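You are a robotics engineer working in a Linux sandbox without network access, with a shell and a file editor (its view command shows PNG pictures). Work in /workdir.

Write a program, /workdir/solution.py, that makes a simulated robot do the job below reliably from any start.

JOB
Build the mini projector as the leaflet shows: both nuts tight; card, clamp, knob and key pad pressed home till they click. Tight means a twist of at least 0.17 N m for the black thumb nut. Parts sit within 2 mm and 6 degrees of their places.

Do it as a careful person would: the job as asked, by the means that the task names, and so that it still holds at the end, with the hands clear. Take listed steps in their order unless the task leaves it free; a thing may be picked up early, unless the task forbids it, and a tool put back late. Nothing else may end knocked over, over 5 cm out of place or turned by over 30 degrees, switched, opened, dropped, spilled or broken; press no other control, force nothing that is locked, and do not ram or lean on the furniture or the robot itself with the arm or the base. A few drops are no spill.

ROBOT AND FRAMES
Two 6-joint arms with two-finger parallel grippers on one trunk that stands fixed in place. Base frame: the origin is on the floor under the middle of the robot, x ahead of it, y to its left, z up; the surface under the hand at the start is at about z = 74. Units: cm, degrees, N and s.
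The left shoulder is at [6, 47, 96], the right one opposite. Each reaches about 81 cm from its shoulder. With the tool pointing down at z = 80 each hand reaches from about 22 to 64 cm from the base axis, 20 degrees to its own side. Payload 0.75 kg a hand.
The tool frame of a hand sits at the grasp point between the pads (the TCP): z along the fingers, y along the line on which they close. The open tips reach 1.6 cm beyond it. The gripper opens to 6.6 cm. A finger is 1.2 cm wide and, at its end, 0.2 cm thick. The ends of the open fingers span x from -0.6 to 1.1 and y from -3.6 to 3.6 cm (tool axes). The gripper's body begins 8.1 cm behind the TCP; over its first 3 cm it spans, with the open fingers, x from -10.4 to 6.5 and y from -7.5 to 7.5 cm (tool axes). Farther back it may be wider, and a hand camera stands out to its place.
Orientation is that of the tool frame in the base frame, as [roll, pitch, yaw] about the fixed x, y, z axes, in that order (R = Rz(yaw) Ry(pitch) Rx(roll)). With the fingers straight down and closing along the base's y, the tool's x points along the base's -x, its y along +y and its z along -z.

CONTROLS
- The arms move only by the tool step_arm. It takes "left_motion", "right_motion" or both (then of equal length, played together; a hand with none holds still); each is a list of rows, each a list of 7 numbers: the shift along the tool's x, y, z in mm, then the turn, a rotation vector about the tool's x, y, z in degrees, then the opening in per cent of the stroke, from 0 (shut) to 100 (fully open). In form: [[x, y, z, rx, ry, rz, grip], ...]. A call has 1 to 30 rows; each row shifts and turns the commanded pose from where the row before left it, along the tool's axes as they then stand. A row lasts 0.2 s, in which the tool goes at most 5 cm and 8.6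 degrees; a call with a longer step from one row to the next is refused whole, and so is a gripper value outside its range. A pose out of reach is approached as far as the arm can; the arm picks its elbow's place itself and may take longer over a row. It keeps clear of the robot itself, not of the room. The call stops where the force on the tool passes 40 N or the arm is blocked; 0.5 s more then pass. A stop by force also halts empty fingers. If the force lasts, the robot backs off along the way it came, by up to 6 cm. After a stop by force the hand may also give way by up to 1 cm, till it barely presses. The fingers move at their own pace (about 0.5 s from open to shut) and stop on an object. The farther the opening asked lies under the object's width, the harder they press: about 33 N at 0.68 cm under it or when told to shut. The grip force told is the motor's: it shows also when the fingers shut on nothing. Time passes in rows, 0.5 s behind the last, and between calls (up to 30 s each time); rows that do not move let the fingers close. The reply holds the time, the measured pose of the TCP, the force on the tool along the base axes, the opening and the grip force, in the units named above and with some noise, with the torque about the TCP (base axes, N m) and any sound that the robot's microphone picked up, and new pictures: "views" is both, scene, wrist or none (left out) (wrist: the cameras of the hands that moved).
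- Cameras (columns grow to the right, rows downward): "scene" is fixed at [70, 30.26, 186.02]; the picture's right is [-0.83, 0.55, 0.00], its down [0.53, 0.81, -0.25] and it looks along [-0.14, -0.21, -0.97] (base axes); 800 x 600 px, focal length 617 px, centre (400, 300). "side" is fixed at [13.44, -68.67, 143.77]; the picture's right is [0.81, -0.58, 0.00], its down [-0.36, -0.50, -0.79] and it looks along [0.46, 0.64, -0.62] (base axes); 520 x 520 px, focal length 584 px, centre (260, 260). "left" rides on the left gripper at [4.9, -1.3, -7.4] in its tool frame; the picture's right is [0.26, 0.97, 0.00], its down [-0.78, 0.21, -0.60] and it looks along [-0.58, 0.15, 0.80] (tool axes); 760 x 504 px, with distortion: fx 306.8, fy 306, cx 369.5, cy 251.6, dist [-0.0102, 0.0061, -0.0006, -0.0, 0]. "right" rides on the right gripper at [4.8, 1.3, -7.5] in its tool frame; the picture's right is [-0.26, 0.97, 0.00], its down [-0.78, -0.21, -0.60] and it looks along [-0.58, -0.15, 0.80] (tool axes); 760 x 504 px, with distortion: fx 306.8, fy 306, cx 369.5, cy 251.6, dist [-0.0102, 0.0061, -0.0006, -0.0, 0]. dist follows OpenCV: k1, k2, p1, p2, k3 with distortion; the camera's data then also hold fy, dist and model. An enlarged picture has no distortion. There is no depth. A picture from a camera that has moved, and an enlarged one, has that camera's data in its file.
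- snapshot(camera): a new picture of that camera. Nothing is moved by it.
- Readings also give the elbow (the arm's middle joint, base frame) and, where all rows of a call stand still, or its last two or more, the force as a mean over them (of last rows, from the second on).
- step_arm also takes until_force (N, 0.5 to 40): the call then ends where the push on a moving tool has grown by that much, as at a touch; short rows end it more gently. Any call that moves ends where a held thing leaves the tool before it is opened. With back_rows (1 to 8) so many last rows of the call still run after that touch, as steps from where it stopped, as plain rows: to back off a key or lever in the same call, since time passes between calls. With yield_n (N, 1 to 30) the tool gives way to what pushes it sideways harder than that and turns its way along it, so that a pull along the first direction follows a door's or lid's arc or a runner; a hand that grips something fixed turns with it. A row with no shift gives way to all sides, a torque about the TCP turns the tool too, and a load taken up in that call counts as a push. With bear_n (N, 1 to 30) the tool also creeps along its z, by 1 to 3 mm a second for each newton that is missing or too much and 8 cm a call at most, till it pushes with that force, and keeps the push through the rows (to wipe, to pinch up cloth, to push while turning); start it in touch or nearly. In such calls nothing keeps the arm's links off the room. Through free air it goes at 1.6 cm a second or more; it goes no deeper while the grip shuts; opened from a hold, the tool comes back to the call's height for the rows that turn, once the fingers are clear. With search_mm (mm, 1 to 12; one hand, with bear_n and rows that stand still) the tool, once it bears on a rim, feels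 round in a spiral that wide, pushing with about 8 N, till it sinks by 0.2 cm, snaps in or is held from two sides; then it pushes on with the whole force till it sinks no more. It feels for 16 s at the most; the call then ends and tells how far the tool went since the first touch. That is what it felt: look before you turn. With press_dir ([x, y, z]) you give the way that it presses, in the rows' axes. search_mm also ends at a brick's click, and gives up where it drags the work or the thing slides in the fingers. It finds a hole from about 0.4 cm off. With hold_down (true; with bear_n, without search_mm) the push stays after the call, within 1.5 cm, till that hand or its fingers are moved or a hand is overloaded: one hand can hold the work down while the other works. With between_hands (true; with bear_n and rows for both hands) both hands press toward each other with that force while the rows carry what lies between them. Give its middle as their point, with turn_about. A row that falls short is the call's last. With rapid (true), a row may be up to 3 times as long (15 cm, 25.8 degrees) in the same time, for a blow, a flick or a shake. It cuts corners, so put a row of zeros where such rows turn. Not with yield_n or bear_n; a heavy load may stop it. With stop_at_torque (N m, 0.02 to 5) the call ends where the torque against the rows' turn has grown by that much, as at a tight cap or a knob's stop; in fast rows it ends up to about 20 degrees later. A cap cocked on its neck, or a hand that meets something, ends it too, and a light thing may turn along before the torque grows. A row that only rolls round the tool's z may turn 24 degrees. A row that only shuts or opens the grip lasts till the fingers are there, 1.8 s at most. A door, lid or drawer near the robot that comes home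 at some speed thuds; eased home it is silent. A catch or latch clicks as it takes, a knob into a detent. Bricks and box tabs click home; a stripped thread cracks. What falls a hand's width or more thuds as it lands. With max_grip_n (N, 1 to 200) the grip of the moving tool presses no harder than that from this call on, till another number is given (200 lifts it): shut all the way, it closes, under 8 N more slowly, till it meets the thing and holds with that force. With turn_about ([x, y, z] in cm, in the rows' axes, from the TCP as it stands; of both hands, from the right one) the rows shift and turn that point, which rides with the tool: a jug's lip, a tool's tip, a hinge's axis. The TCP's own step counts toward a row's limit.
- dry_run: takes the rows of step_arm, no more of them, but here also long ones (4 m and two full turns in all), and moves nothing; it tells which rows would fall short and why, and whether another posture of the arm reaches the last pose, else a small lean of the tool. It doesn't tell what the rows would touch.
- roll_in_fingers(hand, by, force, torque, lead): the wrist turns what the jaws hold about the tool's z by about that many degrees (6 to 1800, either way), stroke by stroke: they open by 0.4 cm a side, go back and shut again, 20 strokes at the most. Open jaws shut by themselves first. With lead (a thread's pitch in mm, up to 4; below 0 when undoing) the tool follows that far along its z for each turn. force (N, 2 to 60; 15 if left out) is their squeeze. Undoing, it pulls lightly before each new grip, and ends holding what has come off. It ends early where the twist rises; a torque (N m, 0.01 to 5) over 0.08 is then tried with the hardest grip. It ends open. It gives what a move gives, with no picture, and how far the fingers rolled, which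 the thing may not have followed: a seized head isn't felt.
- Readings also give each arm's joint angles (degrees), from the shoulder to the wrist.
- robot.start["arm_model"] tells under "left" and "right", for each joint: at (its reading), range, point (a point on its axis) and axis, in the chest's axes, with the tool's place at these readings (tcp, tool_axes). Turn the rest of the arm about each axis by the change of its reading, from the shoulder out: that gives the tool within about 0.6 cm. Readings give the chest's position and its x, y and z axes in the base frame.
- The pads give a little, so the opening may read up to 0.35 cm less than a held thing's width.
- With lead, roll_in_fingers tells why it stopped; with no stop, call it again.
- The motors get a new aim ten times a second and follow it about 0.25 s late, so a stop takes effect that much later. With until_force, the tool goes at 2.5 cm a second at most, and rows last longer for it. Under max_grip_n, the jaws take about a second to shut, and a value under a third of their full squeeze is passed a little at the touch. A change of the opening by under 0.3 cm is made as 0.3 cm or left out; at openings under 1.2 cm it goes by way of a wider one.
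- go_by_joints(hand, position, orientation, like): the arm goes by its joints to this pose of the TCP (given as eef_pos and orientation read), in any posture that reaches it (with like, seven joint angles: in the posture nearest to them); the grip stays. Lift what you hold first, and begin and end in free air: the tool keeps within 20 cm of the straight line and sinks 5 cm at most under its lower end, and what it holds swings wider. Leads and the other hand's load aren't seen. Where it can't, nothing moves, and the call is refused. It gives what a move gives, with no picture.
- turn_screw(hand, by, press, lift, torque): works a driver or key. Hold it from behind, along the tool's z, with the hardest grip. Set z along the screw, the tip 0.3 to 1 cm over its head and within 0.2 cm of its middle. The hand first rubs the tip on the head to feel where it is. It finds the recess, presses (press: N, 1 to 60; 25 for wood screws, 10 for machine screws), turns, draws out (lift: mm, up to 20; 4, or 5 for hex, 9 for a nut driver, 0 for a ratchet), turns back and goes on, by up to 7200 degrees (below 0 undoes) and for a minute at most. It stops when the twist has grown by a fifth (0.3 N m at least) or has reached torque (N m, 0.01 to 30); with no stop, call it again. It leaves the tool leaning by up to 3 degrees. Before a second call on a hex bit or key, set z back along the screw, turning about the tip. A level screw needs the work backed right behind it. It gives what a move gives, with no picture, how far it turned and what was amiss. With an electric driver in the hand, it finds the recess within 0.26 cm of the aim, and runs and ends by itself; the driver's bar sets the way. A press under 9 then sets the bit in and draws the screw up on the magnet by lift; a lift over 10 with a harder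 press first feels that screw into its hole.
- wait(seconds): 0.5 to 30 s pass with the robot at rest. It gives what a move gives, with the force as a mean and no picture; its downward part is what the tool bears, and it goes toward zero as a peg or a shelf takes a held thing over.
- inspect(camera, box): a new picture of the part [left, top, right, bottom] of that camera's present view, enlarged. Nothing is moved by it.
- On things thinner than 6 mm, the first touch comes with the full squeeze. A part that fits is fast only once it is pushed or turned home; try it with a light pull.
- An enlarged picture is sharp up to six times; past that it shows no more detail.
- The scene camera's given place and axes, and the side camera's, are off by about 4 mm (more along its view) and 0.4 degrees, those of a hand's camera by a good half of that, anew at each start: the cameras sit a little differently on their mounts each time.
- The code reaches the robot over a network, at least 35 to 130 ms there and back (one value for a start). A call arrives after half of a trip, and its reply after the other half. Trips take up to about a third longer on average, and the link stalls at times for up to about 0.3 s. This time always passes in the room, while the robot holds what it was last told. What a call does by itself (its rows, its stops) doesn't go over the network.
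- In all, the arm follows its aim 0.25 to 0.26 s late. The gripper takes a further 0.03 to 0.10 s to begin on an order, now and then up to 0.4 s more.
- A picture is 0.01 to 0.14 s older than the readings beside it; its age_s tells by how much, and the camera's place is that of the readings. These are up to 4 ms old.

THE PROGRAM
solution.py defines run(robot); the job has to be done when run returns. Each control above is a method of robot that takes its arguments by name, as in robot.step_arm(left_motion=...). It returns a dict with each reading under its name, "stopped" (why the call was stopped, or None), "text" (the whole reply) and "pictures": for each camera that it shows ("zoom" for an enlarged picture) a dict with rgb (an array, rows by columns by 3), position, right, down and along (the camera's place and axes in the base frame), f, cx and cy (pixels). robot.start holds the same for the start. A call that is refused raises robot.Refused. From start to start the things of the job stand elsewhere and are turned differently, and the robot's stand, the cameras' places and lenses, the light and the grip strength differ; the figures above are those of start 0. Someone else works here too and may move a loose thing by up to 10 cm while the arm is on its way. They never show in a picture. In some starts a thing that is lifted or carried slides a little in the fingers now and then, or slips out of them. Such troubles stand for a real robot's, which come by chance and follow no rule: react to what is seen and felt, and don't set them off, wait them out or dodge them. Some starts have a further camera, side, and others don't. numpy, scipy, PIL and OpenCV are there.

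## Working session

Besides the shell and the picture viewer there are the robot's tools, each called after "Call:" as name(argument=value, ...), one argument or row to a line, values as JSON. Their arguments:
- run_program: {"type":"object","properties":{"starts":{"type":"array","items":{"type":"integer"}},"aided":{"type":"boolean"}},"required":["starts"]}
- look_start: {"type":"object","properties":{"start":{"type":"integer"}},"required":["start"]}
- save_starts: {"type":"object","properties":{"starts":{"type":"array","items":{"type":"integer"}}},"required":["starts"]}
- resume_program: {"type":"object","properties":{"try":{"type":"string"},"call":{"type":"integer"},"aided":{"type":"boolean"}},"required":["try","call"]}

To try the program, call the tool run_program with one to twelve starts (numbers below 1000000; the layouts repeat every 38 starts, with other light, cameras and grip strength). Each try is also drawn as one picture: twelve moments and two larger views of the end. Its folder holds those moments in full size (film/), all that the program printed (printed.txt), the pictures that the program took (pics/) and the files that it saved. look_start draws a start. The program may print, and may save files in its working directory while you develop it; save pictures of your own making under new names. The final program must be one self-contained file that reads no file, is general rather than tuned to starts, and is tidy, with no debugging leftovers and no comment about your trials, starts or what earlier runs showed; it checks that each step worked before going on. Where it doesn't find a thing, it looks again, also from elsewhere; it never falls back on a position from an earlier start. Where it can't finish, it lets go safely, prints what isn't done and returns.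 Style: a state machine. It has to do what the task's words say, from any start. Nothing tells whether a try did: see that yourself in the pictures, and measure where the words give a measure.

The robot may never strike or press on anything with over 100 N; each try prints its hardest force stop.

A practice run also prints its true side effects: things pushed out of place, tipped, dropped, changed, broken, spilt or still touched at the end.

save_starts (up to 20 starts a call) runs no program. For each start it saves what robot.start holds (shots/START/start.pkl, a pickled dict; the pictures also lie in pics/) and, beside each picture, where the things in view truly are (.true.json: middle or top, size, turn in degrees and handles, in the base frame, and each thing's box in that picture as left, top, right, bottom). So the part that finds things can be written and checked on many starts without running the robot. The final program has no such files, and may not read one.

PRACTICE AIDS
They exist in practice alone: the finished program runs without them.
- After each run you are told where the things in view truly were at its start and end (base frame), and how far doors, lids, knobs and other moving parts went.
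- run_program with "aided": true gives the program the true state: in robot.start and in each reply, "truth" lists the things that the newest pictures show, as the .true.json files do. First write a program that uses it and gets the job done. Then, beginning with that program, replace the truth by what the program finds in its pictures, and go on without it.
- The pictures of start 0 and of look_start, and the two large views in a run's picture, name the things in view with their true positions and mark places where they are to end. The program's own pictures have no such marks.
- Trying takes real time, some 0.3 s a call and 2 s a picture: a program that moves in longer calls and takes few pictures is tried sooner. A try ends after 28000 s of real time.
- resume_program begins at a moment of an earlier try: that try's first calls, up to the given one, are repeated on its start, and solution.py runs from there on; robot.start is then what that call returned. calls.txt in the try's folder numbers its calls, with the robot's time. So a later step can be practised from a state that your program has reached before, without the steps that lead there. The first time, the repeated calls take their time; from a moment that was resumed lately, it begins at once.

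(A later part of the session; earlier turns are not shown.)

```bash
cd /workdir; cat src/70_plan.py
```

```text
# ---------------------------------------------------------------- choosing grips, hands and places

TRAVEL_HEIGHT = TABLE + 9.0
LEANS = (0, 12, 25, 37, 45, 52, 65, 78)
HAND_CORNERS = np.array([(x, s * y, z) for s in (1, -1) for x, y, z in (
    (-0.143, 0, TIP), (0.855, 0, TIP), (-2.8, 3.3, -5), (2.9, 3.3, -4.6), (-2.2, 7.6, -7.6), (3, 7.6, -7.6), (7, 3.5, -6.6), (-10.4, 4, -8.1))])
GRIP = np.dtype([("pose", float, (4, 4)), ("axis", float, 3), ("width", float), ("span", float), ("cost", float)])
REGRASP = 2.0

Leg = collections.namedtuple("Leg", "hand grip spare goal final")


@functools.lru_cache(maxsize=None)
def grips_of(name, askew=False):
    """Tool poses in a kind's own frame. Askew grips meet its faces at an angle and only serve to fetch it."""
    kind, grips = KINDS[name], []
    closing, half = (turn(2, 90), np.eye(4), turn(0, 90)), (kind.shape.high - kind.shape.low) / 2
    point = PINCH * (0, 1, 1) if name == "nut" else PINCH
    spins = ROUND[:6] if kind.twins is ROUND else kind.twins[:2] if name == "lens" else [np.eye(4)]
    slants = list(itertools.product((0, 2), (-45, -30, -15, 15, 30, 45))) if askew else [(0, 0)]
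    for (axis, middle, width, cost), spin, (about, slant) in itertools.product(kind.pinches, spins, slants):
        face = np.abs(closing[axis][:3, 2 - about]) @ half
        span = width / math.cos(slant * DEG) + 1.2 * abs(math.tan(slant * DEG))
        if span < FULL_OPENING - 0.6 and width / 2 * abs(math.tan(slant * DEG)) < face:
            base = spin @ shift(*middle) @ closing[axis]
            grips += [(base @ turn(about, slant) @ turn(1, quarter + lean) @ flip @ shift(*-point), base[:3, 1], width, span,
                       cost + abs(slant) / 15) for quarter, lean, flip in itertools.product(range(0, 360, 90), LEANS, HALF_TURN)]
    return np.array(grips, GRIP).view(np.recarray)


def lift_for(shape, poses):
    """How far a thing has to be lifted to pass over all others."""
    return np.maximum(5.0, TRAVEL_HEIGHT - (poses[..., 2, :3] @ shape.vertices.T).min(-1) - poses[..., 2, 3])


def grip_costs(shape, poses, grips):
    """What it costs each hand to hold a thing at these poses with each grip, and to lift it from there."""
    upward = np.einsum("nk,gkj->ngj", poses[:, 2, :3], grips.pose[:, :3, 1:3])
    n, g = np.nonzero((np.abs(upward[..., 0]) < 0.55) & (upward[..., 1] < -0.55))
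    low = poses[n] @ grips.pose[g]
    x, z = (low[:, k, :3] @ HAND_CORNERS.T + low[:, k, 3:] for k in (0, 2))
    floor = np.where(x < PLATFORM.high[0] + 0.4, PLATFORM.high[2] + 0.4, TABLE + np.where(HAND_CORNERS[:, 1] == 0, 0.1, 0.6))
    clear = (z - (HAND_CORNERS[:, 1] == 0) * np.abs(low[:, 2, 1:2]) * (grips.span[g, None] / 2 + 0.6) > floor).all(1)
    n, g, low = n[clear], g[clear], low[clear]
    high = low.copy()
    high[:, 2, 3] += lift_for(shape, poses)[n]
    costs = np.full((2, len(poses), len(grips)), np.inf, np.float32)
    for h, hand in enumerate(HANDS):
        costs[h, n, g] = np.maximum(strain(hand, low), strain(hand, high)) + grips.cost[g] + 3 * np.abs(low[:, 2, 1])
    return costs


def seat_costs(step, poses, grips):
    """Grip costs at a seat: a nut is held straight, and what is pressed home nearly so."""
    upright = -poses[:, 2, :3] @ grips.pose[:, :3, 2].T
    penalty = {"screw": np.where(upright > 0.995, 0, np.inf), "click": 6 * (1 - upright)}.get(step.finish, 2 * (1 - upright))
    return grip_costs(KINDS[step.name].shape, poses, grips) + penalty.astype(np.float32)


def squared(local, grip, share=1.0):
    """A thing's pose in the tool frame once the fingers have centred it and turned it by this share toward their faces."""
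    middle, axis = apply(local @ grip.pose, PINCH), local[:3, :3] @ grip.axis
    swing = np.cross(axis, (0, np.sign(axis[1]), 0))
    swing = unit(swing) * math.asin(min(1.0, np.linalg.norm(swing))) * share
    return shift(*middle * (1, 0, 1)) @ from_twist(np.r_[0, 0, 0, swing]) @ shift(*-middle) @ local


class Planner:
    """Finds how to bring a thing to its goal, setting it down to take it anew where one grip will not do."""

    def __init__(self, world):
        self.world = world

    def grips(self, thing):
        """The grips to choose from; the last is the present one, if the thing is held."""
        if not thing.held:
            return grips_of(thing.name)
        pose = inv(squared(thing.local, thing.grip))
        present = np.array([(pose, pose[:3, 1], thing.grip.width, thing.grip.width, 0.0)], GRIP)
        return np.concatenate([grips_of(thing.name), present]).view(np.recarray)

    def start_costs(self, thing, grips):
        """What it costs each hand to take a thing where it is; a grip that has failed costs more."""
        if thing.held:
            costs = np.full((2, 1, len(grips)), np.inf, np.float32)
            costs[HANDS.index(thing.parent.parent.hand), 0, -1] = 0
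            return costs
        costs = grip_costs(thing.shape, thing.pose[None], grips)
        for hand, pose in thing.shunned:
            costs[HANDS.index(hand)] += np.abs(grips.pose - pose)[:, :3, :3].max((1, 2)) < 0.25
        return costs

    def stations(self, thing, rests, without=(), pitch=4.0, yaws=12):
        """Free poses on the table, and the room round each."""
        spots = np.array([shift(x, y) for x in np.arange(24, 60, pitch) for y in np.arange(-36, 46, pitch)])
        spots = spots[self.world.room(spots[:, :2, 3], thing, *without) > (6 if thing.kind.large else 3)]
        turns = np.array([turn(2, 360 * k / yaws) @ rest for rest in rests for k in range(yaws)])
        poses = (spots[:, None] @ turns).reshape(-1, 4, 4)
        counts = (9, 6, 1) if thing.kind.large else (2, 2, 2)
        grid = np.array(list(itertools.product(*map(np.linspace, thing.shape.low, thing.shape.high, counts))))
        room = self.world.room(np.einsum("nij,kj->nki", poses[:, :2, :3], grid) + poses[:, None, :2, 3], thing, *without).min(1)
        return poses[room > 1.3], room[room > 1.3]

    def tightness(self, thing, pose, grip, spare):
        """The least gap between the hand and anything else on its way straight down to this grip."""
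        shape, tool = jaws(round(grip.span + 0.1, 2), spare), pose @ grip.pose
        near = [(s, T) for s, T in self.world.obstacles(thing) if np.linalg.norm(apply(T, s.centre) - tool[:3, 3]) < s.radius + 22]
        least = 0.6
        if grip.span > grip.width and thing.kind.large:
            least = clearance(thing.shape, raised(tool @ squared(inv(grip.pose), grip), 0.5), near, least)
        for height in (0, 0.8, 1.6, 3, 5, 8):
            if least < 0 or clearance(shape, raised(tool, height), [(thing.shape, pose)], 0.1) < -0.02:
                return -1.0
            least = min(clearance(shape, raised(tool, height), near, least), clearance(PALM, raised(tool, height), near, least + 0.4) - 0.4)
        return least

    def check(self, thing, pose, grip, taking):
        """The cost of the tight room for a grip at a pose, and how much wider than the thing the fingers may open."""
        options = []
        for spare, cost in ((min(1.6, FULL_OPENING - grip.span), 0), (0.7, 0.5)) if taking else ((0.4, 0),):
            least = self.tightness(thing, pose, grip, round(spare, 1))
            options.append((np.inf if least < 0.02 else cost + 2 * max(0, 1 - least / (0.5 if taking else 0.25)), spare))
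            if options[-1][0] < 0.5:
                break
        return min(options)

    def search(self, thing, grips, goals, goal_costs, stations=np.zeros((0, 4, 4)), tolls=()):
        """The cheapest chain of at most three carries; grips are tested for room only once they are chosen."""
        nodes, ends, checked = np.concatenate([thing.pose[None], goals, stations]), 1 + len(goals), {}
        costs = np.concatenate([self.start_costs(thing, grips), goal_costs, grip_costs(thing.shape, stations, grips)], 1)
        usable = np.isfinite(costs).any((0, 1))
        costs, grips, tolls = costs[..., usable], grips[usable], np.r_[np.full(ends, np.inf), tolls].astype(np.float32)
        centres, roles = nodes[:, :3, :3] @ thing.shape.centre + nodes[:, :3, 3], np.digitize(np.arange(len(nodes)), (1, ends))

        def test(n, g):
            result = (0, 0) if thing.held and n == 0 else self.check(thing, nodes[n], grips[g], not 0 < n < ends)
            twins = np.flatnonzero((np.abs(centres - centres[n]).max(1) < 0.01) & (roles == roles[n]))
            apart = np.abs(nodes[twins, None] @ grips.pose - nodes[n] @ grips.pose[g]).max((2, 3))
            for k, j in zip(*np.nonzero((apart < 0.01) & (grips.span == grips.span[g]))):
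                if (twins[k], j) not in checked:
                    checked[twins[k], j] = result
                    costs[:, twins[k], j] += result[0]

        for _ in range(120 if len(grips) else 0):
            value = np.r_[np.inf, np.zeros(len(goals)), np.full(len(stations), np.inf)].astype(np.float32)
            onward, route, node = [costs + value[:, None]], [], 0
            for _ in range(2 if len(stations) else 0):
                value = np.minimum(value, (costs + onward[-1].min(1)[:, None]).min((0, 2)) + tolls)
                onward.append(costs + value[:, None])
            while onward and not 0 < node < ends:
                table = onward.pop()
                rest = table.min(1)
                while True:
                    totals = costs[:, node] + rest
                    h, g = np.unravel_index(totals.argmin(), totals.shape)
                    if node or (0, g) in checked or np.isinf(totals[h, g]):
                        break
                    test(0, g)
                route.append((h, g, node, table[h, :, g].argmin(), totals[h, g]))
                node = route[-1][3]
            if np.isinf(route[0][4]):
                break
            fresh = {(n, g) for _, g, a, b, _ in route for n in (a, b)} - set(checked)
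            if not fresh:
                return route[0][4], [Leg(HANDS[h], grips[g], checked[a, g][1], nodes[b], b < ends) for h, g, a, b, _ in route]
            for n, g in fresh:
                test(n, g)
        return np.inf, []

    def fetch(self, thing, goals, worth, final):
        """One carry with an askew grip to the best of these poses on the table."""
        grips = grips_of(thing.name, True)
        start = grip_costs(thing.shape, thing.pose[None], grips).min((0, 1))
        grips = grips[np.argsort(start)[:min(150, np.isfinite(start).sum())]]
        cost, legs = self.search(thing, grips, goals, grip_costs(thing.shape, goals, grips) + worth[:, None].astype(np.float32))
        return cost + REGRASP, [leg._replace(final=final) for leg in legs]

    def set_down(self, thing, rests, pitch):
        stations, room = self.stations(thing, rests, pitch=pitch)
        wobbly = np.where(stations[:, 2, 2] > 0.9, 0.5 * (thing.shape.high[:2].min() < 0.7), 0.2)
        return stations, REGRASP + wobbly + np.maximum(0, 1 - room / 4)

    def lying(self, thing):
        """The rest in which a thing lies now."""
        return min(thing.kind.rests, key=lambda rest: min(np.linalg.norm(rest[2, :3] - (thing.pose @ T)[2, :3]) for T in thing.kind.twins))

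    def to_seat(self, thing, step, host):
        """The cost and legs of a plan for a step, trying the more roundabout ways only if need be."""
        grips, rests, lying = self.grips(thing), thing.kind.rests, self.lying(thing)
        goals = host.pose @ step.seat @ np.array(thing.kind.twins)
        goal_costs = seat_costs(step, goals, grips)
        plans = [self.search(thing, grips, goals, goal_costs)]
        if plans[0][0] > 1.5 * REGRASP:
            plans.append(self.search(thing, grips, goals, goal_costs, *self.set_down(thing, rests[:1] + [lying] * (lying is not rests[0]), 4.0)))
        if min(cost for cost, _ in plans) > goal_costs.min() + 5 * REGRASP * (1 + thing.moves) and thing.moves < 5 and not thing.held:
            stations, tolls = self.set_down(thing, [lying], 4.0)
            costs = grip_costs(thing.shape, stations, grips)
            onward = np.minimum((costs + goal_costs.min(1)[:, None]).min((0, 2)), costs.min((0, 2)) + goal_costs.min() + 3 * REGRASP)
            plans.append(self.fetch(thing, stations, tolls + onward, False))
        if min(cost for cost, _ in plans) > 1e3:
            plans.append(self.search(thing, grips, goals, goal_costs, *self.set_down(thing, rests, 6.0)))
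        return min(plans, key=lambda plan: plan[0])

    def to_table(self, thing, goals, worth):
        """A plan that ends at the best of these poses on the table."""
        grips = self.grips(thing)
        plan = self.search(thing, grips, goals, grip_costs(thing.shape, goals, grips) + worth[:, None].astype(np.float32))
        if plan[0] > worth.min(initial=0) + 3 * REGRASP and not thing.held:
            plan = min(plan, self.fetch(thing, goals, worth, True), key=lambda plan: plan[0])
        return plan

    def aside(self, thing):
        """A plan that takes a part off the place kept for the chassis, to where it is easily taken again."""
        stations, tolls = self.set_down(thing, [self.lying(thing)], 4.0)
        costs = grip_costs(thing.shape, stations, grips_of(thing.name))
        return self.to_table(thing, stations, tolls + costs.min((0, 2)) + np.linalg.norm(stations[:, :2, 3] - thing.centre[:2], axis=1) / 50)

    def bench_costs(self, poses):
        """How awkward the leaflet's steps would be with the chassis at each of these poses."""
        seats, total = {"chassis": np.eye(4), "projector": np.eye(4)}, np.maximum(0, 34 - poses[:, 0, 3]) / 6
        for step in LEAFLET_STEPS:
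            seats[step.name] = seats[step.host] @ step.seat
            thing, grips = self.world.named(step.name), grips_of(step.name)
            fetch = np.array([np.linalg.norm(thing.centre[:2] - SHOULDER[hand][:2]) for hand in HANDS]) * thing.known
            fetch = (np.maximum(fetch - 55, 0) / 8) ** 2
            grips = grips[(grips.cost < 0.2) & (grips.pose[:, 2, 2] < -0.7)][:28]
            at_seat = seat_costs(step, poses @ seats[step.name], grips).min(2)
            total = total + np.minimum((at_seat + np.minimum(fetch - fetch.min(), REGRASP * (4 if thing.kind.large else 1))[:, None]).min(0), 30)
        return total

    def in_the_way(self, poses):
        """The loose small parts, and for each chassis pose whether they lie on its place."""
        loose = [t for t in self.world.things if t.known and t.kind.pinches and not t.kind.large and not t.parent]
        hits = np.zeros((len(loose), len(poses)), bool)
        for k, thing in enumerate(loose):
            points = apply(thing.pose, thing.shape.vertices)
            points = points[ConvexHull(points[:, :2]).vertices]
            local = np.einsum("nki,nij->nkj", points - poses[:, None, :3, 3], poses[:, :3, :2])
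            hits[k] = (np.abs(local) < KINDS["chassis"].shape.high[:2] + 1.3).all(2).any(1)
        return loose, hits

    def shut_in(self, thing, bench):
        """Whether a loose part could hardly be taken with the finished projector standing at the bench."""
        grips = grips_of(thing.name)
        costs = grip_costs(thing.shape, thing.pose[None], grips).min((0, 1))
        easy = [g for g in np.argsort(costs)[:12] if costs[g] < costs.min() + 1.5]
        projector = [(KINDS["cover"].shape, bench @ shift(z=RIM))]
        return bool(easy) and all(min(clearance(shape, thing.pose @ grips.pose[g], projector) for shape in (
            PALM, jaws(round(grips.span[g] + 0.1, 2), 0.7))) < 0.6 for g in easy)

    def bench(self, chassis):
        """Where the empty chassis should stand for the hands to reach all its seats."""
        poses, room = self.stations(chassis, chassis.kind.rests, self.in_the_way(chassis.pose[None])[0], 2.0, 24)
        grips = grips_of("chassis")
        grips = grips[grips.pose[:, 2, 2] < -0.7]
        start = np.minimum(grip_costs(chassis.shape, chassis.pose[None], grips), 9)
        worth = REGRASP * self.in_the_way(poses)[1].sum(0) + 2 * np.maximum(0, 1 - room / 3)
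        worth += (grip_costs(chassis.shape, poses, grips) + start).min((0, 2))
        rough = worth + np.linalg.norm(poses[:, :2, 3] - (36, 6), axis=1) / 2
        best = np.argsort(rough)[:600]
        worth = worth[best] + self.bench_costs(poses[best])
        now = self.bench_costs(chassis.pose[None])[0]
        note("bench", now, worth.min(initial=np.inf))
        return poses[best[worth.argmin()]] if worth.min(initial=np.inf) + REGRASP < now else chassis.pose
```

```bash
cd /workdir; cat src/80_job.py
```

```text
# ---------------------------------------------------------------- the job, as a state machine

IN_HAND = np.diag(np.square([0.12, 0.04, 0.12, 1.2 * DEG, 2.5 * DEG, 1.2 * DEG]))
SET_FREE = spread(0.12, 0.12, 2, 2)
NARROW, WIDE = ((0.05, 0.5), (0.5, 6)), ((0.15, 1.5), (0.9, 12))
MOST_TROUBLES = 40


class Job:
    """Each state is a method that returns the next one."""

    def __init__(self, robot):
        self.robot, self.world = robot, World(robot)
        self.planner, self.arms = Planner(self.world), self.world.arms
        self.chassis, self.bench = self.world.named("chassis"), None
        self.steps, self.troubles, self.fumbles = list(LEAFLET_STEPS), 0, 0
        self.arm = self.thing = self.leg = self.step = self.host = None

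    def run(self):
        state = self.survey
        while state:
            note("state", self, state.__name__)
            try:
                state = state()
            except (Trouble, self.robot.Refused) as trouble:
                print("%s: %s" % (state.__name__, trouble))
                self.troubles += 1
                state = self.recover if self.troubles < MOST_TROUBLES + 5 else None
        print("not done: " + ", ".join(step.name for step in self.steps) if self.steps else "the projector is built")

    @property
    def holding(self):
        return self.thing is not None and self.thing.held

    @property
    def seating(self):
        return self.step is not None and self.leg.final

    # -- moving about

    def carried(self, arm):
        return [thing for thing in self.world.things if thing.parent is arm.tool]

    def travel(self, arm, pose):
        """Goes by the joints between two high poses, drawing the hand in and up as far as it takes to pass everything."""
        if arm.adrift:
            arm.jump(arm.pose)
        start, end = inverse(arm.hand, arm.pose), inverse(arm.hand, pose)
        if np.isnan([start, end]).any():
            raise Trouble("a pose is out of reach")
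        load = self.carried(arm)
        parts = [(shape, inv(arm.pose) @ T) for shape, T in arm.hand_items()] + [(thing.shape, thing.local) for thing in load]
        obstacles, tucked = self.world.obstacles(*load), np.array([0, -5, 92, 0, 93, 0])

        def pose_at(t, tuck):
            q = start + t * (end - start)
            return forward(arm.hand, q + tuck * math.sin(math.pi * t) ** 0.7 * (tucked - q) * (0, 1, 1, 1, 1, 0))

        best = (-np.inf, 0)
        for tuck in (0, 0.15, 0.35, 0.65, 1):
            poses = [pose_at(t, tuck) for t in np.linspace(0, 1, 21)]
            distance, angle = np.sum([gap(*pair) for pair in zip(poses, poses[1:])], axis=0)
            tests = np.linspace(0, 1, 3 + int(distance / 2 + angle / 20))[1:-1]
            room = min(clearance(shape, pose_at(t, tuck) @ T, obstacles, 0.8) for t in tests for shape, T in parts)
            best = max(best, (room, -tuck, max(distance / 3.5, angle / 7)))
            if room >= 0.8 or distance < 3:
                break
        count = 1 + int(1.3 * best[2])
        eased = np.linspace(0, 1, count + 1)[1:]
        arm.glide([pose_at(min(1.0, 0.35 * t + 0.65 * t * t * (3 - 2 * t)), -best[1]) for t in eased] + [pose])

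    def headroom(self, arm):
        """How far the hand, with what it holds, has to rise before it can travel."""
        return TRAVEL_HEIGHT - min([apply(arm.pose, HAND_CORNERS)[:, 2].min()] + [
            apply(thing.pose, thing.shape.vertices)[:, 2].min() for thing in self.carried(arm)])

    def rise(self, arm):
        if self.headroom(arm) > 0.5:
            arm.glide(line(arm.pose, raised(arm.pose, self.headroom(arm))))

    def park(self, arm):
        if not arm.parked:
            pose = tool_down(14, -72 * MIRROR[arm.hand], 106, -70 * MIRROR[arm.hand])
            if arm.aim is None:
                arm.jump(pose)
            else:
                self.rise(arm)
                self.travel(arm, pose)
            arm.parked = True

    def take_over(self, hand):
        """Makes this hand the working one; the other gets out of its way."""
        for arm in self.arms.values():
            if arm.hand != hand:
                self.park(arm)
        self.arm = self.arms[hand]
        self.rise(self.arm)

    def viewpoint(self, arm, point, distance, swing=0.0):
        """A pose from which the hand's camera sees a place, turned by swing from facing away from the shoulder; or None."""
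        bearing = math.atan2(*(point - SHOULDER[arm.hand])[1::-1]) / DEG
        for lean in (0, 15, 30):
            pose = turn(2, bearing) @ turn(1, -lean) @ turn(2, swing) @ turn(1, 180)
            sight = pose[:3, :3] @ unit([-0.3, 0, 1])
            pose[:3, 3] = point - distance * sight - pose[:3, :3] @ arm.mount[:3, 3]
            if strain(arm.hand, pose) < 2.5 and clearance(PALM, pose, self.world.obstacles(), 2.5) > 2:
                return pose
        return None

    def peer(self, arm, point, distance, swing=0.0):
        """Brings a hand's camera to see a place; False if it cannot get there."""
        pose = self.viewpoint(arm, point, distance, swing)
        if pose is not None:
            if not self.carried(arm):
                arm.grip = FULL_OPENING
            self.travel(arm, pose)
        return pose is not None

    def look(self, thing, slacks):
        """Measures a thing, after the thing it sits in. Returns the picture, and which of them is not there."""
        view = self.world.view(self.arm.hand, thing.centre, thing.shape.radius + 2)
        host_seen = not thing.host or self.world.measure(view, thing.host, slacks)
        return view, None if self.world.measure(view, thing, slacks) else thing if host_seen else thing.host

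    # -- finding things

    def calibrate(self):
        """A hand looks at a large thing from several sides, which shows the errors of its joints and camera."""
        arm = self.arm
        large = [t for t in self.world.things if t.known and t.kind.large and t.name != "leaflet" and not t.parent]
        target = min(large, key=lambda t: np.linalg.norm(t.centre - SHOULDER[arm.hand]) - 15 * (t is self.chassis), default=None)
        for swing, distance in ((-70, 27), (0, 29), (70, 24)) if target else ():
            if self.peer(arm, target.centre, distance, swing):
                view = self.world.view(arm.hand)
                self.world.measure_fingers(view, arm)
                for thing in sorted(large, key=lambda t: t is not target):
                    if view.inside(view.project(thing.centre), 40) and np.linalg.norm(thing.centre - target.centre) < 30:
                        self.world.measure(view, thing, WIDE, 0.35)
        arm.calibrated = True
        return self.choose

    def survey(self):
        """Both arms stand aside and the scene camera looks the table over."""
        for arm in self.arms.values():
            self.park(arm)
        self.world.discover("scene")
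        if self.needed():
            self.world.discover("scene", tumbled=True)
        return self.sweep if self.needed() else self.choose

    def needed(self):
        """The things still to be worked with whose place is not known."""
        names = {step.name for step in self.steps} | {self.chassis.name}
        return [thing for thing in self.world.things if thing.name in names and not thing.known and not thing.seated]

    def sweep(self):
        """The hands look for what the scene camera could not see."""
        for x, y in ((24, 14), (24, -14), (25, 42), (25, -38), (45, 25), (45, -25), (62, 18), (62, -18), (60, 50), (58, -42)):
            self.take_over("left" if y > 0 else "right")
            if not self.arm.calibrated:
                self.calibrate()
            if self.peer(self.arm, np.array([x + 4, y, TABLE]), 32, math.copysign(min(70, 4 * (55 - abs(y))), y) * (x < 30)):
                self.world.discover(self.arm.hand, tumbled=self.troubles > 0)
            if not self.needed():
                return self.choose
        raise Trouble("cannot find the " + ", ".join(thing.name for thing in self.needed()))

    # -- deciding

    def choose(self):
        """Picks the next errand: clearing the bench, setting the chassis there, or the leaflet's next step."""
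        if not self.steps or self.troubles >= MOST_TROUBLES:
            return self.let_go if self.holding else self.finish
        if self.needed():
            return self.survey
        legs = self.carry_on() if self.holding else self.prepare() or self.next_step()
        if not legs:
            if self.holding:
                return self.let_go
            raise Trouble("no way to take the " + self.thing.name)
        self.leg = legs[0]
        note("plan", self, legs)
        self.take_over(self.leg.hand)
        return self.carry if self.holding else self.approach if self.arm.calibrated else self.calibrate

    def prepare(self):
        """The legs of the next carry that sets up the work place, if there is one."""
        self.step = self.host = None
        if len(self.steps) < len(LEAFLET_STEPS):
            return []
        if self.bench is None:
            self.bench = self.planner.bench(self.chassis)
        loose, hits = self.planner.in_the_way(self.bench[None])
        moving = gap(self.chassis.pose, self.bench)[0] > 3 or gap(self.chassis.pose, self.bench)[1] > 12
        self.world.reserved = [(Shape([box(13, 10, (0, 7), GREY, True)], 5), self.bench)]
        for self.thing, hit in zip(loose, hits[:, 0]):
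            if self.thing.moves < 2 and (hit and moving or self.planner.shut_in(self.thing, self.bench)):
                legs = self.planner.aside(self.thing)[1]
                if legs:
                    return legs
        self.thing, self.world.reserved = self.chassis, []
        if moving and not hits.any() and self.chassis.moves < 2:
            return self.planner.to_table(self.chassis, self.bench[None], np.zeros(1))[1]
        return []

    def next_step(self):
        self.step = self.steps[0]
        self.host = self.world.named(self.step.host)
        (_, legs), self.thing = min(((self.planner.to_seat(thing, self.step, self.host), thing) for thing in self.world.things
                                     if thing.name == self.step.name and not thing.seated), key=lambda plan: plan[0][0])
        return legs

    def carry_on(self):
        """The legs for a thing that is already in the hand: on to its goal, or else down on the table."""
        legs = []
        if self.step and self.fumbles < 2:
            legs = self.planner.to_seat(self.thing, self.step, self.host)[1]
        elif self.thing is self.chassis:
            legs = self.planner.to_table(self.chassis, self.bench[None], np.zeros(1))[1]
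        if not legs and self.fumbles < 4:
            self.step, legs = None, self.planner.aside(self.thing)[1]
        return legs

    # -- taking

    def approach(self):
        """Goes to where the camera sees the part from close by, and checks that the plan still holds."""
        arm, thing, grip = self.arm, self.thing, self.leg.grip
        arm.grip = min(FULL_OPENING, grip.span + 0.1 + self.leg.spare)
        pose = thing.pose @ grip.pose @ shift(z=-7.5)
        pose = raised(pose, max(0.0, TRAVEL_HEIGHT - apply(pose, HAND_CORNERS)[:, 2].min()))
        if strain(arm.hand, pose) > 20 or clearance(PALM, pose, self.world.obstacles()) < 0.8:
            pose = raised(thing.pose @ grip.pose, lift_for(thing.shape, thing.pose))
        self.travel(arm, pose)
        before = thing.pose
        view, gone = self.look(thing, WIDE)
        if gone:
            self.world.forget(gone)
            self.world.discover(arm.hand)
            raise Trouble("the %s is not where it was" % gone.name)
        distance, angle = gap(before, thing.pose)
        flipped = not thing.parent and thing.kind.twins[-1][0, 0] > -0.5 and thing.kind.twins is not ROUND and self.world.turned_round(view, thing)
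        return self.choose if flipped or distance > 2 or angle > 10 else self.grasp

    def grasp(self):
        """Looks once more from just above the part, sinks round it and shuts the fingers."""
        arm, thing, grip = self.arm, self.thing, self.leg.grip
        pose = thing.pose @ grip.pose
        clear = apply(thing.pose, thing.shape.vertices)[:, 2].max() - apply(pose, PINCH)[2]
        above = raised(pose, max(clear + 2 * RUN_IN, min(lift_for(thing.shape, thing.pose), arm.pose[2, 3] - pose[2, 3])))
        arm.line_up(raised(pose, clear), line(arm.pose, above) * (gap(arm.pose, above)[0] > 1.5) + line(above, raised(pose, clear + 2 * RUN_IN)))
        if self.look(thing, NARROW)[1] or gap(pose, thing.pose @ grip.pose)[0] > 0.6:
            raise Trouble("the %s has moved" % thing.name)
        pose = thing.pose @ grip.pose
        arm.creep(raised(pose, clear), 0.4, 0.5)
        arm.creep(raised(pose, clear), -clear, 0.3, until_force=15)
        if arm.miss(pose)[2] < -0.12:
            arm.creep(raised(pose, clear), -clear + 0.7 * max(arm.miss(pose)[2], -0.3))
        if np.linalg.norm(arm.miss(pose)) > 0.45:
            raise Trouble("the fingers do not get down to the " + thing.name)
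        arm.set_grip(grip.width - 0.9, max_grip_n=200)
        note("grip", self)
        if not max(grip.width - 0.45, 0.15) < arm.opening < grip.span + 0.25:
            raise Trouble("the fingers did not close on the " + thing.name)
        turned = np.clip((grip.span - arm.opening - 0.1) / (grip.span - grip.width), 0, 1) if grip.span > grip.width else 1.0
        thing.attach(arm.tool, arm.pose @ squared(inv(arm.pose) @ thing.pose, grip, turned), IN_HAND * (9 if grip.span > grip.width else 1))
        thing.grip, self.fumbles = grip, 0
        return self.lift

    def lift(self):
        arm, thing = self.arm, self.thing
        overhang = PLATFORM.high[0] + 1 - apply(thing.pose, thing.shape.vertices)[:, 0].min()
        first = shift(max(0.0, overhang), 0, 1.8) @ arm.pose
        arm.glide(line(arm.pose, first, 0.8) + line(first, raised(first, max(0.0, self.headroom(arm) - 1.8))))
        if self.leg.grip.span > self.leg.grip.width or thing.kind.large:
            self.check_hold(self.world.view(arm.hand, thing.centre, thing.shape.radius + 2))
        return self.carry

    def fingers_full(self):
        return self.arm.opening > max(self.thing.grip.width - 0.55, 0.12)

    def check_hold(self, view):
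        if not self.fingers_full():
            raise Trouble("the %s has left the fingers" % self.thing.name)
        if not self.world.measure(view, self.thing, NARROW + ((0.8, 30),), 0.2):
            raise Trouble("the %s does not show in the fingers" % self.thing.name)

    # -- placing

    def goal(self):
        """The tool pose that would put the held part in its place."""
        goal = self.leg.goal
        if self.seating:
            goal = min((self.host.pose @ self.step.seat @ twin for twin in self.thing.kind.twins), key=lambda T: gap(T, goal)[1])
        return goal @ inv(self.thing.local)

    def sight(self, host_in_view=True):
        """One picture for both the held part and the place it goes to."""
        arm, thing = self.arm, self.thing
        view = self.world.view(arm.hand, thing.centre, 12 if thing.kind.large else 6.5)
        self.check_hold(view)
        if self.seating and host_in_view:
            if not self.world.measure(view, self.chassis, NARROW):
                self.world.forget(self.chassis)
                raise Trouble("the %s is not where it was" % self.chassis.name)
            if self.host is not self.chassis:
                self.world.measure(view, self.host, NARROW[:1])

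    def carry(self):
        """Brings the part over its goal. If it has slid in the fingers, the plan is made anew."""
        arm, thing = self.arm, self.thing
        pose = raised(self.goal(), lift_for(thing.shape, self.leg.goal))
        beside = [shift(*side * pose[:2, 1]) @ pose for side in (13, -13)] if self.seating and thing.kind.large else [pose]
        self.travel(arm, min(beside, key=lambda T: strain(arm.hand, T) + gap(T, arm.pose)[0] / 30))
        self.sight()
        distance, angle = gap(inv(squared(thing.local, thing.grip)), self.leg.grip.pose)
        if (distance > 0.45 or angle > 8) and self.fumbles < 3:
            self.fumbles += 0.5
            return self.choose
        if len(beside) > 1:
            arm.glide(line(arm.pose, raised(self.goal(), lift_for(thing.shape, self.leg.goal))))
        return self.insert if self.seating else self.set_down

    def height(self):
        """How far the held part's foot is above its place."""
        return -self.arm.miss(self.goal(), self.thing.local[:3, 3])[2]

    def way_down(self, gate):
        """Poses that bring the held part squarely over a gate and down toward it."""
        arm = self.arm
        above = raised(gate, max(arm.pose[2, 3] - gate[2, 3], 2 * RUN_IN))
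        return line(arm.pose, above) + line(above, raised(gate, 2 * RUN_IN))

    def set_down(self):
        arm, goal = self.arm, self.goal()
        arm.line_up(goal, self.way_down(goal), 0.0)
        arm.creep(goal, 0.3, 0.5)
        arm.creep(goal, -0.3)
        return self.release

    def insert(self):
        """Lowers the part into its seat; where it stands on a rim, lifts it, looks again and tries a little to one side."""
        arm, depth, large = self.arm, self.step.depth, self.thing.kind.large
        arm.heard, mouth = "", 5.6 if large else depth
        for attempt in range(8):
            aside = shift(*(0.13 * np.array([math.cos(2.4 * attempt), math.sin(2.4 * attempt)]) * (attempt > 1)))
            gate = raised(aside @ self.goal(), depth if attempt else mouth)
            arm.line_up(gate, self.way_down(gate), 0.5 if large else 1.0)
            self.sight(not large)
            gate = raised(aside @ self.goal(), depth if attempt else mouth)
            over = depth + self.goal()[2, 3] - gate[2, 3]
            for height, gain in ((over + 2.2, 0.5), (over + 1.2, 0.4), (over + 0.75, 0.5), (over + 0.35, 0.4), (over - 0.5, 0.0)):
                if height < arm.height - 0.3:
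                    arm.creep(gate, height, gain)
            note("descend", self, self.height(), depth, arm.miss(self.goal(), self.thing.local[:3, 3]))
            if self.step.finish == "screw":
                return self.screw
            if self.height() < depth - 0.25 or "snap" in arm.heard:
                arm.creep(gate, over - depth - 0.25)
                return self.press if self.step.finish or self.height() > 0.12 else self.release
        raise Trouble("the %s does not enter its seat" % self.thing.name)

    def press(self):
        """Pushes the part home through the grip, harder and harder until it clicks or is down."""
        arm = self.arm
        pose = raised(arm.pose, -max(0.0, min(self.height(), 0.25)))
        for force in (10, 15, 20) if self.step.finish else (6, 11):
            note("press", self, force, self.height())
            if "snap" in arm.heard or (not self.step.finish and self.height() < 0.1):
                break
            arm.send([arm.leaning(pose, force)] * 2)
        note("press", self, 0, self.height())
        arm.send([arm.leaning(arm.pose, 0)])
        return self.release

    def screw(self):
        """Runs the nut down stroke by stroke with a light grip, then tightens it with a hard one."""
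        arm, stud = self.arm, self.host.pose @ self.step.seat
        low = shift(*stud[:2, 3] - arm.pose[:2, 3], stud[2, 3] + TIP + 0.3 - arm.pose[2, 3]) @ arm.pose
        pose = arm.pose
        for stroke in range(14):
            sweep = min(300.0, 150 - MIRROR[arm.hand] * arm.joints.read[5])
            rows = arm.rows_to([arm.leaning(pose, 3)]) + arm.roll_rows(sweep, 24) if sweep > 30 else []
            stopped = rows and arm.play(rows, stop_at_torque=0.08)
            note("stroke", self, sweep, stopped)
            if stopped:
                break
            arm.grip = self.leg.grip.width + 0.8
            back = -150 - MIRROR[arm.hand] * arm.joints.read[5]
            arm.play(arm.rows_to([arm.aim] * 2) + arm.roll_rows(back, 24))
            pose = low @ turn(2, heading(inv(low) @ arm.pose))
            arm.glide([pose] * 2)
            note("servo", arm, arm.miss(pose))
            arm.set_grip(0, max_grip_n=12)
        arm.set_grip(0, max_grip_n=200)
        for torque in (0.15, 0.2, 0.25):
            stopped = arm.play(arm.roll_rows(40, 2), stop_at_torque=torque)
            note("stroke", self, torque, stopped)
        return self.release

    def release(self):
        arm, thing = self.arm, self.thing
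        if self.seating:
            thing.attach(self.host, self.leg.goal if self.step.finish == "screw" else thing.pose, SET_FREE)
            self.chassis.loosen(spread(0.05, 0.003, 0.02, 0.3))
        else:
            self.world.lay(thing, thing.pose)
            thing.fade(0.0, spread(0.4, 0.02, 0.1, 3))
            thing.moves += 1
        arm.set_grip(self.leg.grip.span + (0.5 if self.seating else 1.0))
        arm.glide(line(arm.pose, raised(arm.pose, max(5.0, self.headroom(arm))), 1.5))
        if self.seating and self.step.finish == "click" and "snap" not in arm.heard:
            return self.push_home
        return self.verify if self.seating else self.choose

    def push_home(self):
        """Presses on the part's top with the shut fingertips until it clicks."""
        arm, thing = self.arm, self.thing
        self.look(thing, NARROW)
        top = apply(thing.pose, (0, 0, thing.shape.high[2]))
        bearing = math.atan2(*(top - SHOULDER[arm.hand])[1::-1]) / DEG
        pose = min((shift(*top) @ turn(2, bearing) @ turn(1, -lean) @ turn(2, heading(thing.pose) + quarter - bearing) @ turn(1, 180)
                    @ shift(-TIP_MIDDLE, 0, -TIP) for lean in (0, 10, 20) for quarter in (0, 180)), key=lambda T: strain(arm.hand, T))
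        arm.grip = 0.0
        self.travel(arm, raised(pose, 5))
        arm.line_up(pose, self.way_down(pose))
        arm.creep(pose, 0.4, 0.5)
        arm.creep(pose, -0.2)
        for force in (14, 20, 25, 29, 33):
            stopped = arm.play(arm.rows_to([arm.leaning(pose, force)] * 2))
            note("press", self, force, -arm.miss(pose)[2])
            if stopped or "snap" in arm.heard:
                break
        arm.send([arm.leaning(arm.pose, 0)])
        arm.grip = 3.0
        arm.glide(line(arm.pose, raised(pose, 5), 1.5))
        return self.verify

    def verify(self):
        """Looks whether the part sits in its place, from other sides too if the first picture does not tell."""
        arm, thing, verdict = self.arm, self.thing, None
        twin = min(thing.kind.twins, key=lambda T: gap(self.step.seat @ T, thing.local)[1])
        for swing in (None, 60, -60, 0):
            if verdict is None and (swing is None or self.peer(arm, thing.centre, 22, swing)):
                view = self.world.view(arm.hand, thing.centre, 12 if thing.kind.large else 6.5)
                self.world.measure(view, self.chassis, NARROW[:1] if thing.kind.large else NARROW)
                verdict = self.world.sits(view, thing, self.host.pose @ self.step.seat @ twin)
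        if not verdict:
            if verdict is None:
                self.world.forget(thing)
            raise Trouble("the %s does not sit right" % thing.name)
        thing.attach(self.host, self.host.pose @ self.step.seat @ twin, spread(0.025, 0.01, 0.2, 0.3))
        thing.seated = True
        if self.steps.pop(0).name == "cover":
            self.world.close_up(self.chassis)
        return self.choose

    # -- when something went wrong

    def recover(self):
        """Gets the hand clear. What it still holds, it keeps."""
        arm, thing = self.arm, self.thing
        if arm is None:
            return self.choose
        arm.set_grip(arm.grip)
        if self.holding and not self.fingers_full():
            self.world.forget(thing)
        if self.carried(arm):
            self.fumbles += 1
        else:
            arm.set_grip(max(arm.grip, arm.opening + 0.6), max_grip_n=200)
        if self.leg and thing:
            thing.shunned.append((self.leg.hand, self.leg.grip.pose))
        self.rise(arm)
        return self.choose

    def let_go(self):
        """Lowers what is held till it touches a free part of the table, and opens the fingers."""
        thing = self.thing
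        self.take_over(thing.parent.parent.hand)
        arm = self.arm
        spots = np.array([(x, y) for x in range(24, 60, 3) for y in range(-36, 46, 3)], float)
        poses = np.array([shift(*spot - thing.centre[:2]) @ arm.pose for spot in spots])
        room = np.minimum(self.world.room(spots, thing) - thing.shape.radius, 4)
        self.travel(arm, poses[np.argmax(room - strain(arm.hand, poses))])
        low = raised(arm.pose, self.headroom(arm) - (TRAVEL_HEIGHT - TABLE) - 0.3)
        arm.play(arm.rows_to(arm.aims_along([arm.angles(pose) for pose in line(arm.pose, low, 1.0)])), until_force=12)
        self.world.forget(thing)
        arm.set_grip(arm.opening + 1.0)
        self.rise(arm)
        return self.choose

    def finish(self):
        for arm in self.arms.values():
            self.park(arm)


def run(robot):
    Job(robot).run()
```

```bash
cd /workdir; cat dev/notes.py; cat dev/rep.py; cat dev/ed.py; grep -n "TRUTH c445" -B6 -A3 runs/023_start8/log.txt | cut -c1-200
```

```text
import pickle, io, os, time as _t, traceback
_N = [0]; _J = [None]; _SERVO = []; _T0 = _t.process_time(); _LOG = []; _VIEWS = []; _CALLS = [0]; _TRUTH = [[]]
_TN = dict(chassis='chassis', lamp='lamp', funnel='funnel', fan='fan', board='board', speaker='speaker', lens='projector lens', cover='cover', card='card', clamp='clamp', nut='nut', mirror='mirror', knob='knob', keypad='key', projector='#')
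_TN.update({'white plate': 'grooved', 'orange plate': 'orange', 'blue plate': 'blue'})
import builtins as _b
_OUT = open('log.txt', 'w')
def print(*a, flush=False): _b.print(*a, file=_OUT, flush=True)
def _f(v, n=2): return '[' + ' '.join('%.*f' % (n, x) for x in np.ravel(v)) + ']'
def _opt(name, default=None): return globals().get('DEV_' + name, default)
class _Proxy:
    def __init__(s, robot, start=None): s._r = robot; s.start = start or robot.start; s.Refused = robot.Refused
    def __getattr__(s, name):
        f = getattr(s._r, name)
        def call(**k):
            r = f(**k); _CALLS[0] += 1
            if 'truth' in r and r.get('pictures'): _TRUTH[0] = r['truth']; _moved(r['truth'])
            if name not in ('inspect', 'snapshot'):
                _LOG.append((_CALLS[0], name, k, {a: b for a, b in r.items() if a not in ('pictures', 'truth')}))
                extra = [l for l in r['text'].split('\n') if not l.startswith(('left_', 'right_', 'clock', 'chest', 'left joints', 'right joints', 'stops so far'))]
                if extra and name != 'go_by_joints': print('   TEXT c%d' % _CALLS[0], ' | '.join(extra)[:500])
            return r
        return call
def _true(t):
    c = [np.array(x['centre']) for x in _TRUTH[0] if _TN.get(t.name, '#') in x['name']]
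    return min(c, key=lambda p: np.linalg.norm(p - t.centre)) if c else None
def _ref(s):
    for n, k in KINDS.items():
        if k.shape is s: return n
    for n in ('PALM', 'PLATFORM', 'UPPER_LINK', 'FORE_LINK'):
        if globals()[n] is s: return n
    return ('jaws', round(2 * np.abs(s.solids[0].points[:, 1]).min(), 2))
def _shot(tag, view, shape, pose):
    _N[0] += 1
    im = (255 * (view.rgb / 255.) ** 0.7).astype(np.uint8); w = _J[0].world
    others = [(s, T) for s, T in w.occluders(view) if s is not shape or gap(T, pose)[0] > 1.5]
    for u in Outline(view, shape, pose, others, 900).uv: cv2.circle(im, (int(round(u[0])), int(round(u[1]))), 1, (255, 0, 0) if 'card' not in tag else (0, 255, 255), -1)
    cv2.putText(im, '%d %s' % (_N[0], tag), (5, 22), 0, 0.8, (255, 255, 0), 2)
    cv2.imwrite('o%03d.jpg' % _N[0], im[..., ::-1]); return _N[0]
class _P(pickle.Pickler):
    def persistent_id(s, o):
        if isinstance(o, _Proxy): return ('robot',)
        if isinstance(o, type) and globals().get(o.__name__) is o: return ('g', o.__name__)
        if isinstance(o, Kind): return ('k', [n for n, k in KINDS.items() if k is o][0])
        if isinstance(o, Shape) and _ref(o) in KINDS: return ('s', _ref(o))
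        if isinstance(o, Step): return ('t', [i for i, x in enumerate(LEAFLET_STEPS) if x is o][0])
def _load(path, proxy):
    class U(pickle.Unpickler):
        def persistent_load(s, p): return {'robot': lambda: proxy, 'g': lambda: globals()[p[1]], 'k': lambda: KINDS[p[1]], 's': lambda: KINDS[p[1]].shape, 't': lambda: LEAFLET_STEPS[p[1]]}[p[0]]()
    return U(open(path, 'rb')).load()
def _flush():
    pickle.dump(_LOG, open('log.pkl', 'wb')); pickle.dump(_VIEWS, open('views.pkl', 'wb'))
def _keep(n, t, v, F):
    if _opt('VIEWS'):
        w = _J[0].world; same = [x for x in _VIEWS if x['id'] == id(v) and x['call'] == _CALLS[0]]
        _VIEWS.append(dict(n=n, id=id(v), call=_CALLS[0], jpg=same[0]['jpg'] if same else cv2.imencode('.jpg', v.rgb, [1, 94, cv2.IMWRITE_JPEG_SAMPLING_FACTOR, 0x111111])[1], f=v.f, centre=v.centre, camera=v.pose, name=t.name, pose=t.pose,
                       parent=type(t.parent).__name__, doubt=w.doubt(v.camera, t, t.shape), fit=F.pose, merit=F.merit, truth=_TRUTH[0], others=[(_ref(s), T) for s, T in w.occluders(v, t)], riders=[(x.name, inv(t.pose) @ x.pose) for x in w.riders(t)]))
_LAST = {}
def _moved(truth):
    job = _J[0]
    for x in truth:
        c = np.array(x['centre']); old = _LAST.setdefault(x['name'], [])
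        if old and min(np.linalg.norm(c - o) for o in old) > 0.45 and not (job and job.holding and _TN.get(job.thing.name, '#') in x['name']):
            print('   TRUTH c%d %s %s -> %s tilt %s yaw %s' % (_CALLS[0], x['name'], _f(min(old, key=lambda o: np.linalg.norm(c - o)), 1), _f(c, 1), x.get('tilt'), x.get('yaw')))
    for name in {x['name'] for x in truth}:
        if not (job and job.holding and _TN.get(job.thing.name, '#') in name): _LAST[name] = [np.array(x['centre']) for x in truth if x['name'] == name] + (_LAST[name][:3] if 'groov' in name else [])
def note(kind, *a):
    if kind != 'servo' and _SERVO: print('   servo', ' '.join(_SERVO)); _SERVO.clear()
    if kind == 'state':
        job = _J[0] = a[0]
        print('%s t=%.0f cpu=%.0f c%d' % (a[1].upper(), max(x.reply['clock'] for x in job.arms.values()), _t.process_time() - _T0, _CALLS[0]), flush=True)
        if a[1] == 'choose' and _opt('SAVE'):
            st = job.robot.start; st = dict(st, pictures={k: dict(v, rgb=np.broadcast_to(np.uint8(0), v['rgb'].shape)) for k, v in st['pictures'].items()})
            for v in st['pictures'].values(): v['shape'] = v.pop('rgb').shape
            for x in job.arms.values(): x.reply = {k: v for k, v in x.reply.items() if k != 'pictures'}
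            _P(open('s%d.pkl' % _CALLS[0], 'wb')).dump((job, st, _CALLS[0]))
        if a[1] == 'choose': _flush()
        if job.troubles > _opt('TROUBLES', 99) or _CALLS[0] > _opt('CALLS', 1600) or (job.steps and job.steps[0].name == _opt('UNTIL')): raise SystemExit
    elif kind == 'measure':
        t, v, F = a; d = offset(t.shape, t.pose, F.pose); w = _J[0].world; tr = _true(t)
        n = _shot('%s %.2f' % (t.name, F.merit), v, t.shape, F.pose)
        print('   see #%d %s %.2f d=%s %s' % (n, t.name, F.merit, _f(d[:3] * 10, 1), _f(d[3:] / DEG, 1)), '' if tr is None else 'err ' + _f(10 * (apply(F.pose, t.shape.centre) - tr), 0))
        _keep(n, t, v, F)
    elif kind == 'fingers': print('   fingers %.2f' % a[2].merit, _f(to_twist(inv(a[0].pose) @ a[2].pose)[:3]))
    elif kind == 'enter': print('   enter %s %.2f' % (a[0], a[3]), _f(a[2].pose[:2, 3], 1), round(heading(a[2].pose)))
    elif kind == 'bench': print('   bench %.1f -> %.1f' % a)
    elif kind == 'servo': _SERVO.append(_f(a[1] * 10, 1))
    elif kind == 'plan':
        print('   plan', a[0].thing.name, ' + '.join('%s w%.1f%s lean%.0f->(%.0f,%.0f)%.0f' % (l.hand, l.grip.width, '~' if l.grip.span > l.grip.width else '', math.acos(min(1, -(a[0].thing.pose @ l.grip.pose)[2, 2])) / DEG, *l.goal[:2, 3], math.acos(min(1, -(l.goal @ l.grip.pose)[2, 2])) / DEG) for l in a[1]))
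    elif kind == 'grip': print('   grip %.2f of %.2f f=%s' % (a[0].arm.opening, a[0].leg.grip.width, a[0].arm.reply[a[0].arm.hand + '_gripper_force']))
    elif kind == 'descend': print('   DOWN h %.2f of %.2f xy%s F%s %s' % (a[1], a[2], _f(a[3][:2] * 10, 1), _f(a[0].arm.force, 0), 'RIM' if a[1] > a[2] - 0.25 else ''))
    elif kind == 'stroke': x = a[0].arm; print('   stroke %.2f twist %.2f z %.2f q6 %.0f open %.2f f %s F%s' % (a[1], x.twist, x.pose[2, 3], x.joints.read[5], x.opening, x.reply[x.hand + '_gripper_force'], _f(x.force, 0)), (a[2] or '')[:60])
    elif kind == 'press': print('   press %d h %.2f F%s %s' % (a[1], a[2], _f(a[0].arm.force, 0), 'CLICK' if 'snap' in a[0].arm.heard else ''))
    elif kind == 'verify':
        t, v, snug, loose, e = a; n = _shot('%s %.2f' % (t.name, loose.merit), v, t.shape, loose.pose); _keep(n, t, v, loose)
        print('   VERIFY #%d %s snug %.2f loose %.2f %s %s' % (n, t.name, snug.merit, loose.merit, _f(e[:3] * 10, 1), _f(e[3:] / DEG, 1)))
    elif kind != 'guess': print('   ' + kind, *[_f(x) if isinstance(x, np.ndarray) else '%.2f' % x if isinstance(x, float) else x for x in a])
def run(robot):
    proxy = _Proxy(robot)
    try:
        if _opt('RESUME'):
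            job, proxy.start, _CALLS[0] = _load('/workdir/runs/' + _opt('RESUME'), proxy)
            for v in proxy.start['pictures'].values(): v['rgb'] = np.zeros(v['shape'], np.uint8)
            job.survey = lambda: (job.__dict__.pop('survey'), job.choose)[1]; job.survey.__name__ = 'resumed'
        else: job = Job(proxy)
        if _opt('ONLY'): job.steps = [s for s in job.steps if s.name in _opt('ONLY')]
        if _opt('HOOK'): _opt('HOOK')(job)
        job.run()
    except SystemExit: print('dev stop')
    except Exception: print(traceback.format_exc()[-900:])
    finally: _flush()
import sys,re,glob
def brief(path):
    out=[];cur=''
    for l in open(path):
        l=l.rstrip(); s=l.strip()
        if s.startswith('plan'):
            p=s.split(); name=' '.join(p[1:p.index('left' if 'left' in p and ('right' not in p or p.index('left')<p.index('right')) else 'right')])
            tag=name[:6]+('*' if ' + ' in s else '')
            if not out or out[-1]!='\t'+tag: out.append('\t'+tag)
        elif s.startswith('DOWN'): out.append('R' if 'RIM' in s else 'in')
        elif s.startswith('press 0'): out.append('p%s%s'%(s.split()[3],'C' if 'CLICK' in s else ''))
        elif s.startswith('PUSH_HOME'): out.append('PUSH')
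        elif s.startswith('VERIFY #'): p=s.split(); i=p.index('snug'); out.append('v%s/%s'%(p[i+1][1:],p[i+3][1:]))
        elif s.startswith('TEXT') and ('stopped' in s or 'heard' in s and 'snap' not in s): out.append('{%s}'%re.sub(r'TEXT |stopped in row \d+ |; the commanded.*','',s)[:70])
        elif s.startswith('TEXT') and 'snap' in s: out.append('snap')
        elif s.startswith(('SURVEY','SWEEP','LET_GO','HUNT')): out.append(s.split()[0])
        elif not l.startswith(' ') and not re.match(r'[A-Z_]+ t=',l): out.append('<<%s>>'%s[:110])
    return ' '.join(out).replace('\t','| ')
for d in sorted(glob.glob('/workdir/runs/%s_start*'%sys.argv[1]),key=lambda d:int(d.split('start')[-1])):
    if len(sys.argv)>2 and d.split('start')[-1] not in sys.argv[2:]: continue
    print(d.split('/')[-1],brief(d+'/log.txt'),'\n')
def sub(path, old, new, count=1):
    path='/workdir/src/'+[f for f in __import__('os').listdir('/workdir/src') if f.startswith(str(path))][0] if isinstance(path,int) else path
    s=open(path).read()
    assert old in s, (path, old[:70])
    open(path,'w').write(s.replace(old,new,count))
def between(path, start, end, new):
    path='/workdir/src/'+[f for f in __import__('os').listdir('/workdir/src') if f.startswith(str(path))][0] if isinstance(path,int) else path
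    s=open(path).read()
    a=s.index(start); b=s.index(end,a+1) if end else len(s)
    open(path,'w').write(s[:a]+new+s[b:])
552-   TRUTH c440 green framed mirror [50.1 30.7 76.8] -> [36.6 -3.3 77.0] tilt 0 yaw -62.0
553-   see #177 chassis 0.63 d=[0.0 0.1 -0.5] [-0.1 -0.1 0.1] err [1 -3 0]
554-   VERIFY #178 mirror snug 0.59 loose 0.59 [-0.3 0.3 0.1] [-0.3 0.6 -0.3]
555-CHOOSE t=662 cpu=33 c440
556-   plan lens right w3.0 lean12->(30,-1)12
557-APPROACH t=673 cpu=33 c442
558:   TRUTH c445 white projector cover [52.6 -27.8 77.4] -> [52.5 -34.5 77.4] tilt 0 yaw 162.0
559-   see #179 lens 0.42 d=[1.2 -0.7 -2.8] [-0.0 -0.1 -0.7] err [-1 -5 -3]
560-GRASP t=681 cpu=33 c445
561-   servo [-2.2 1.4 -4.4]
```

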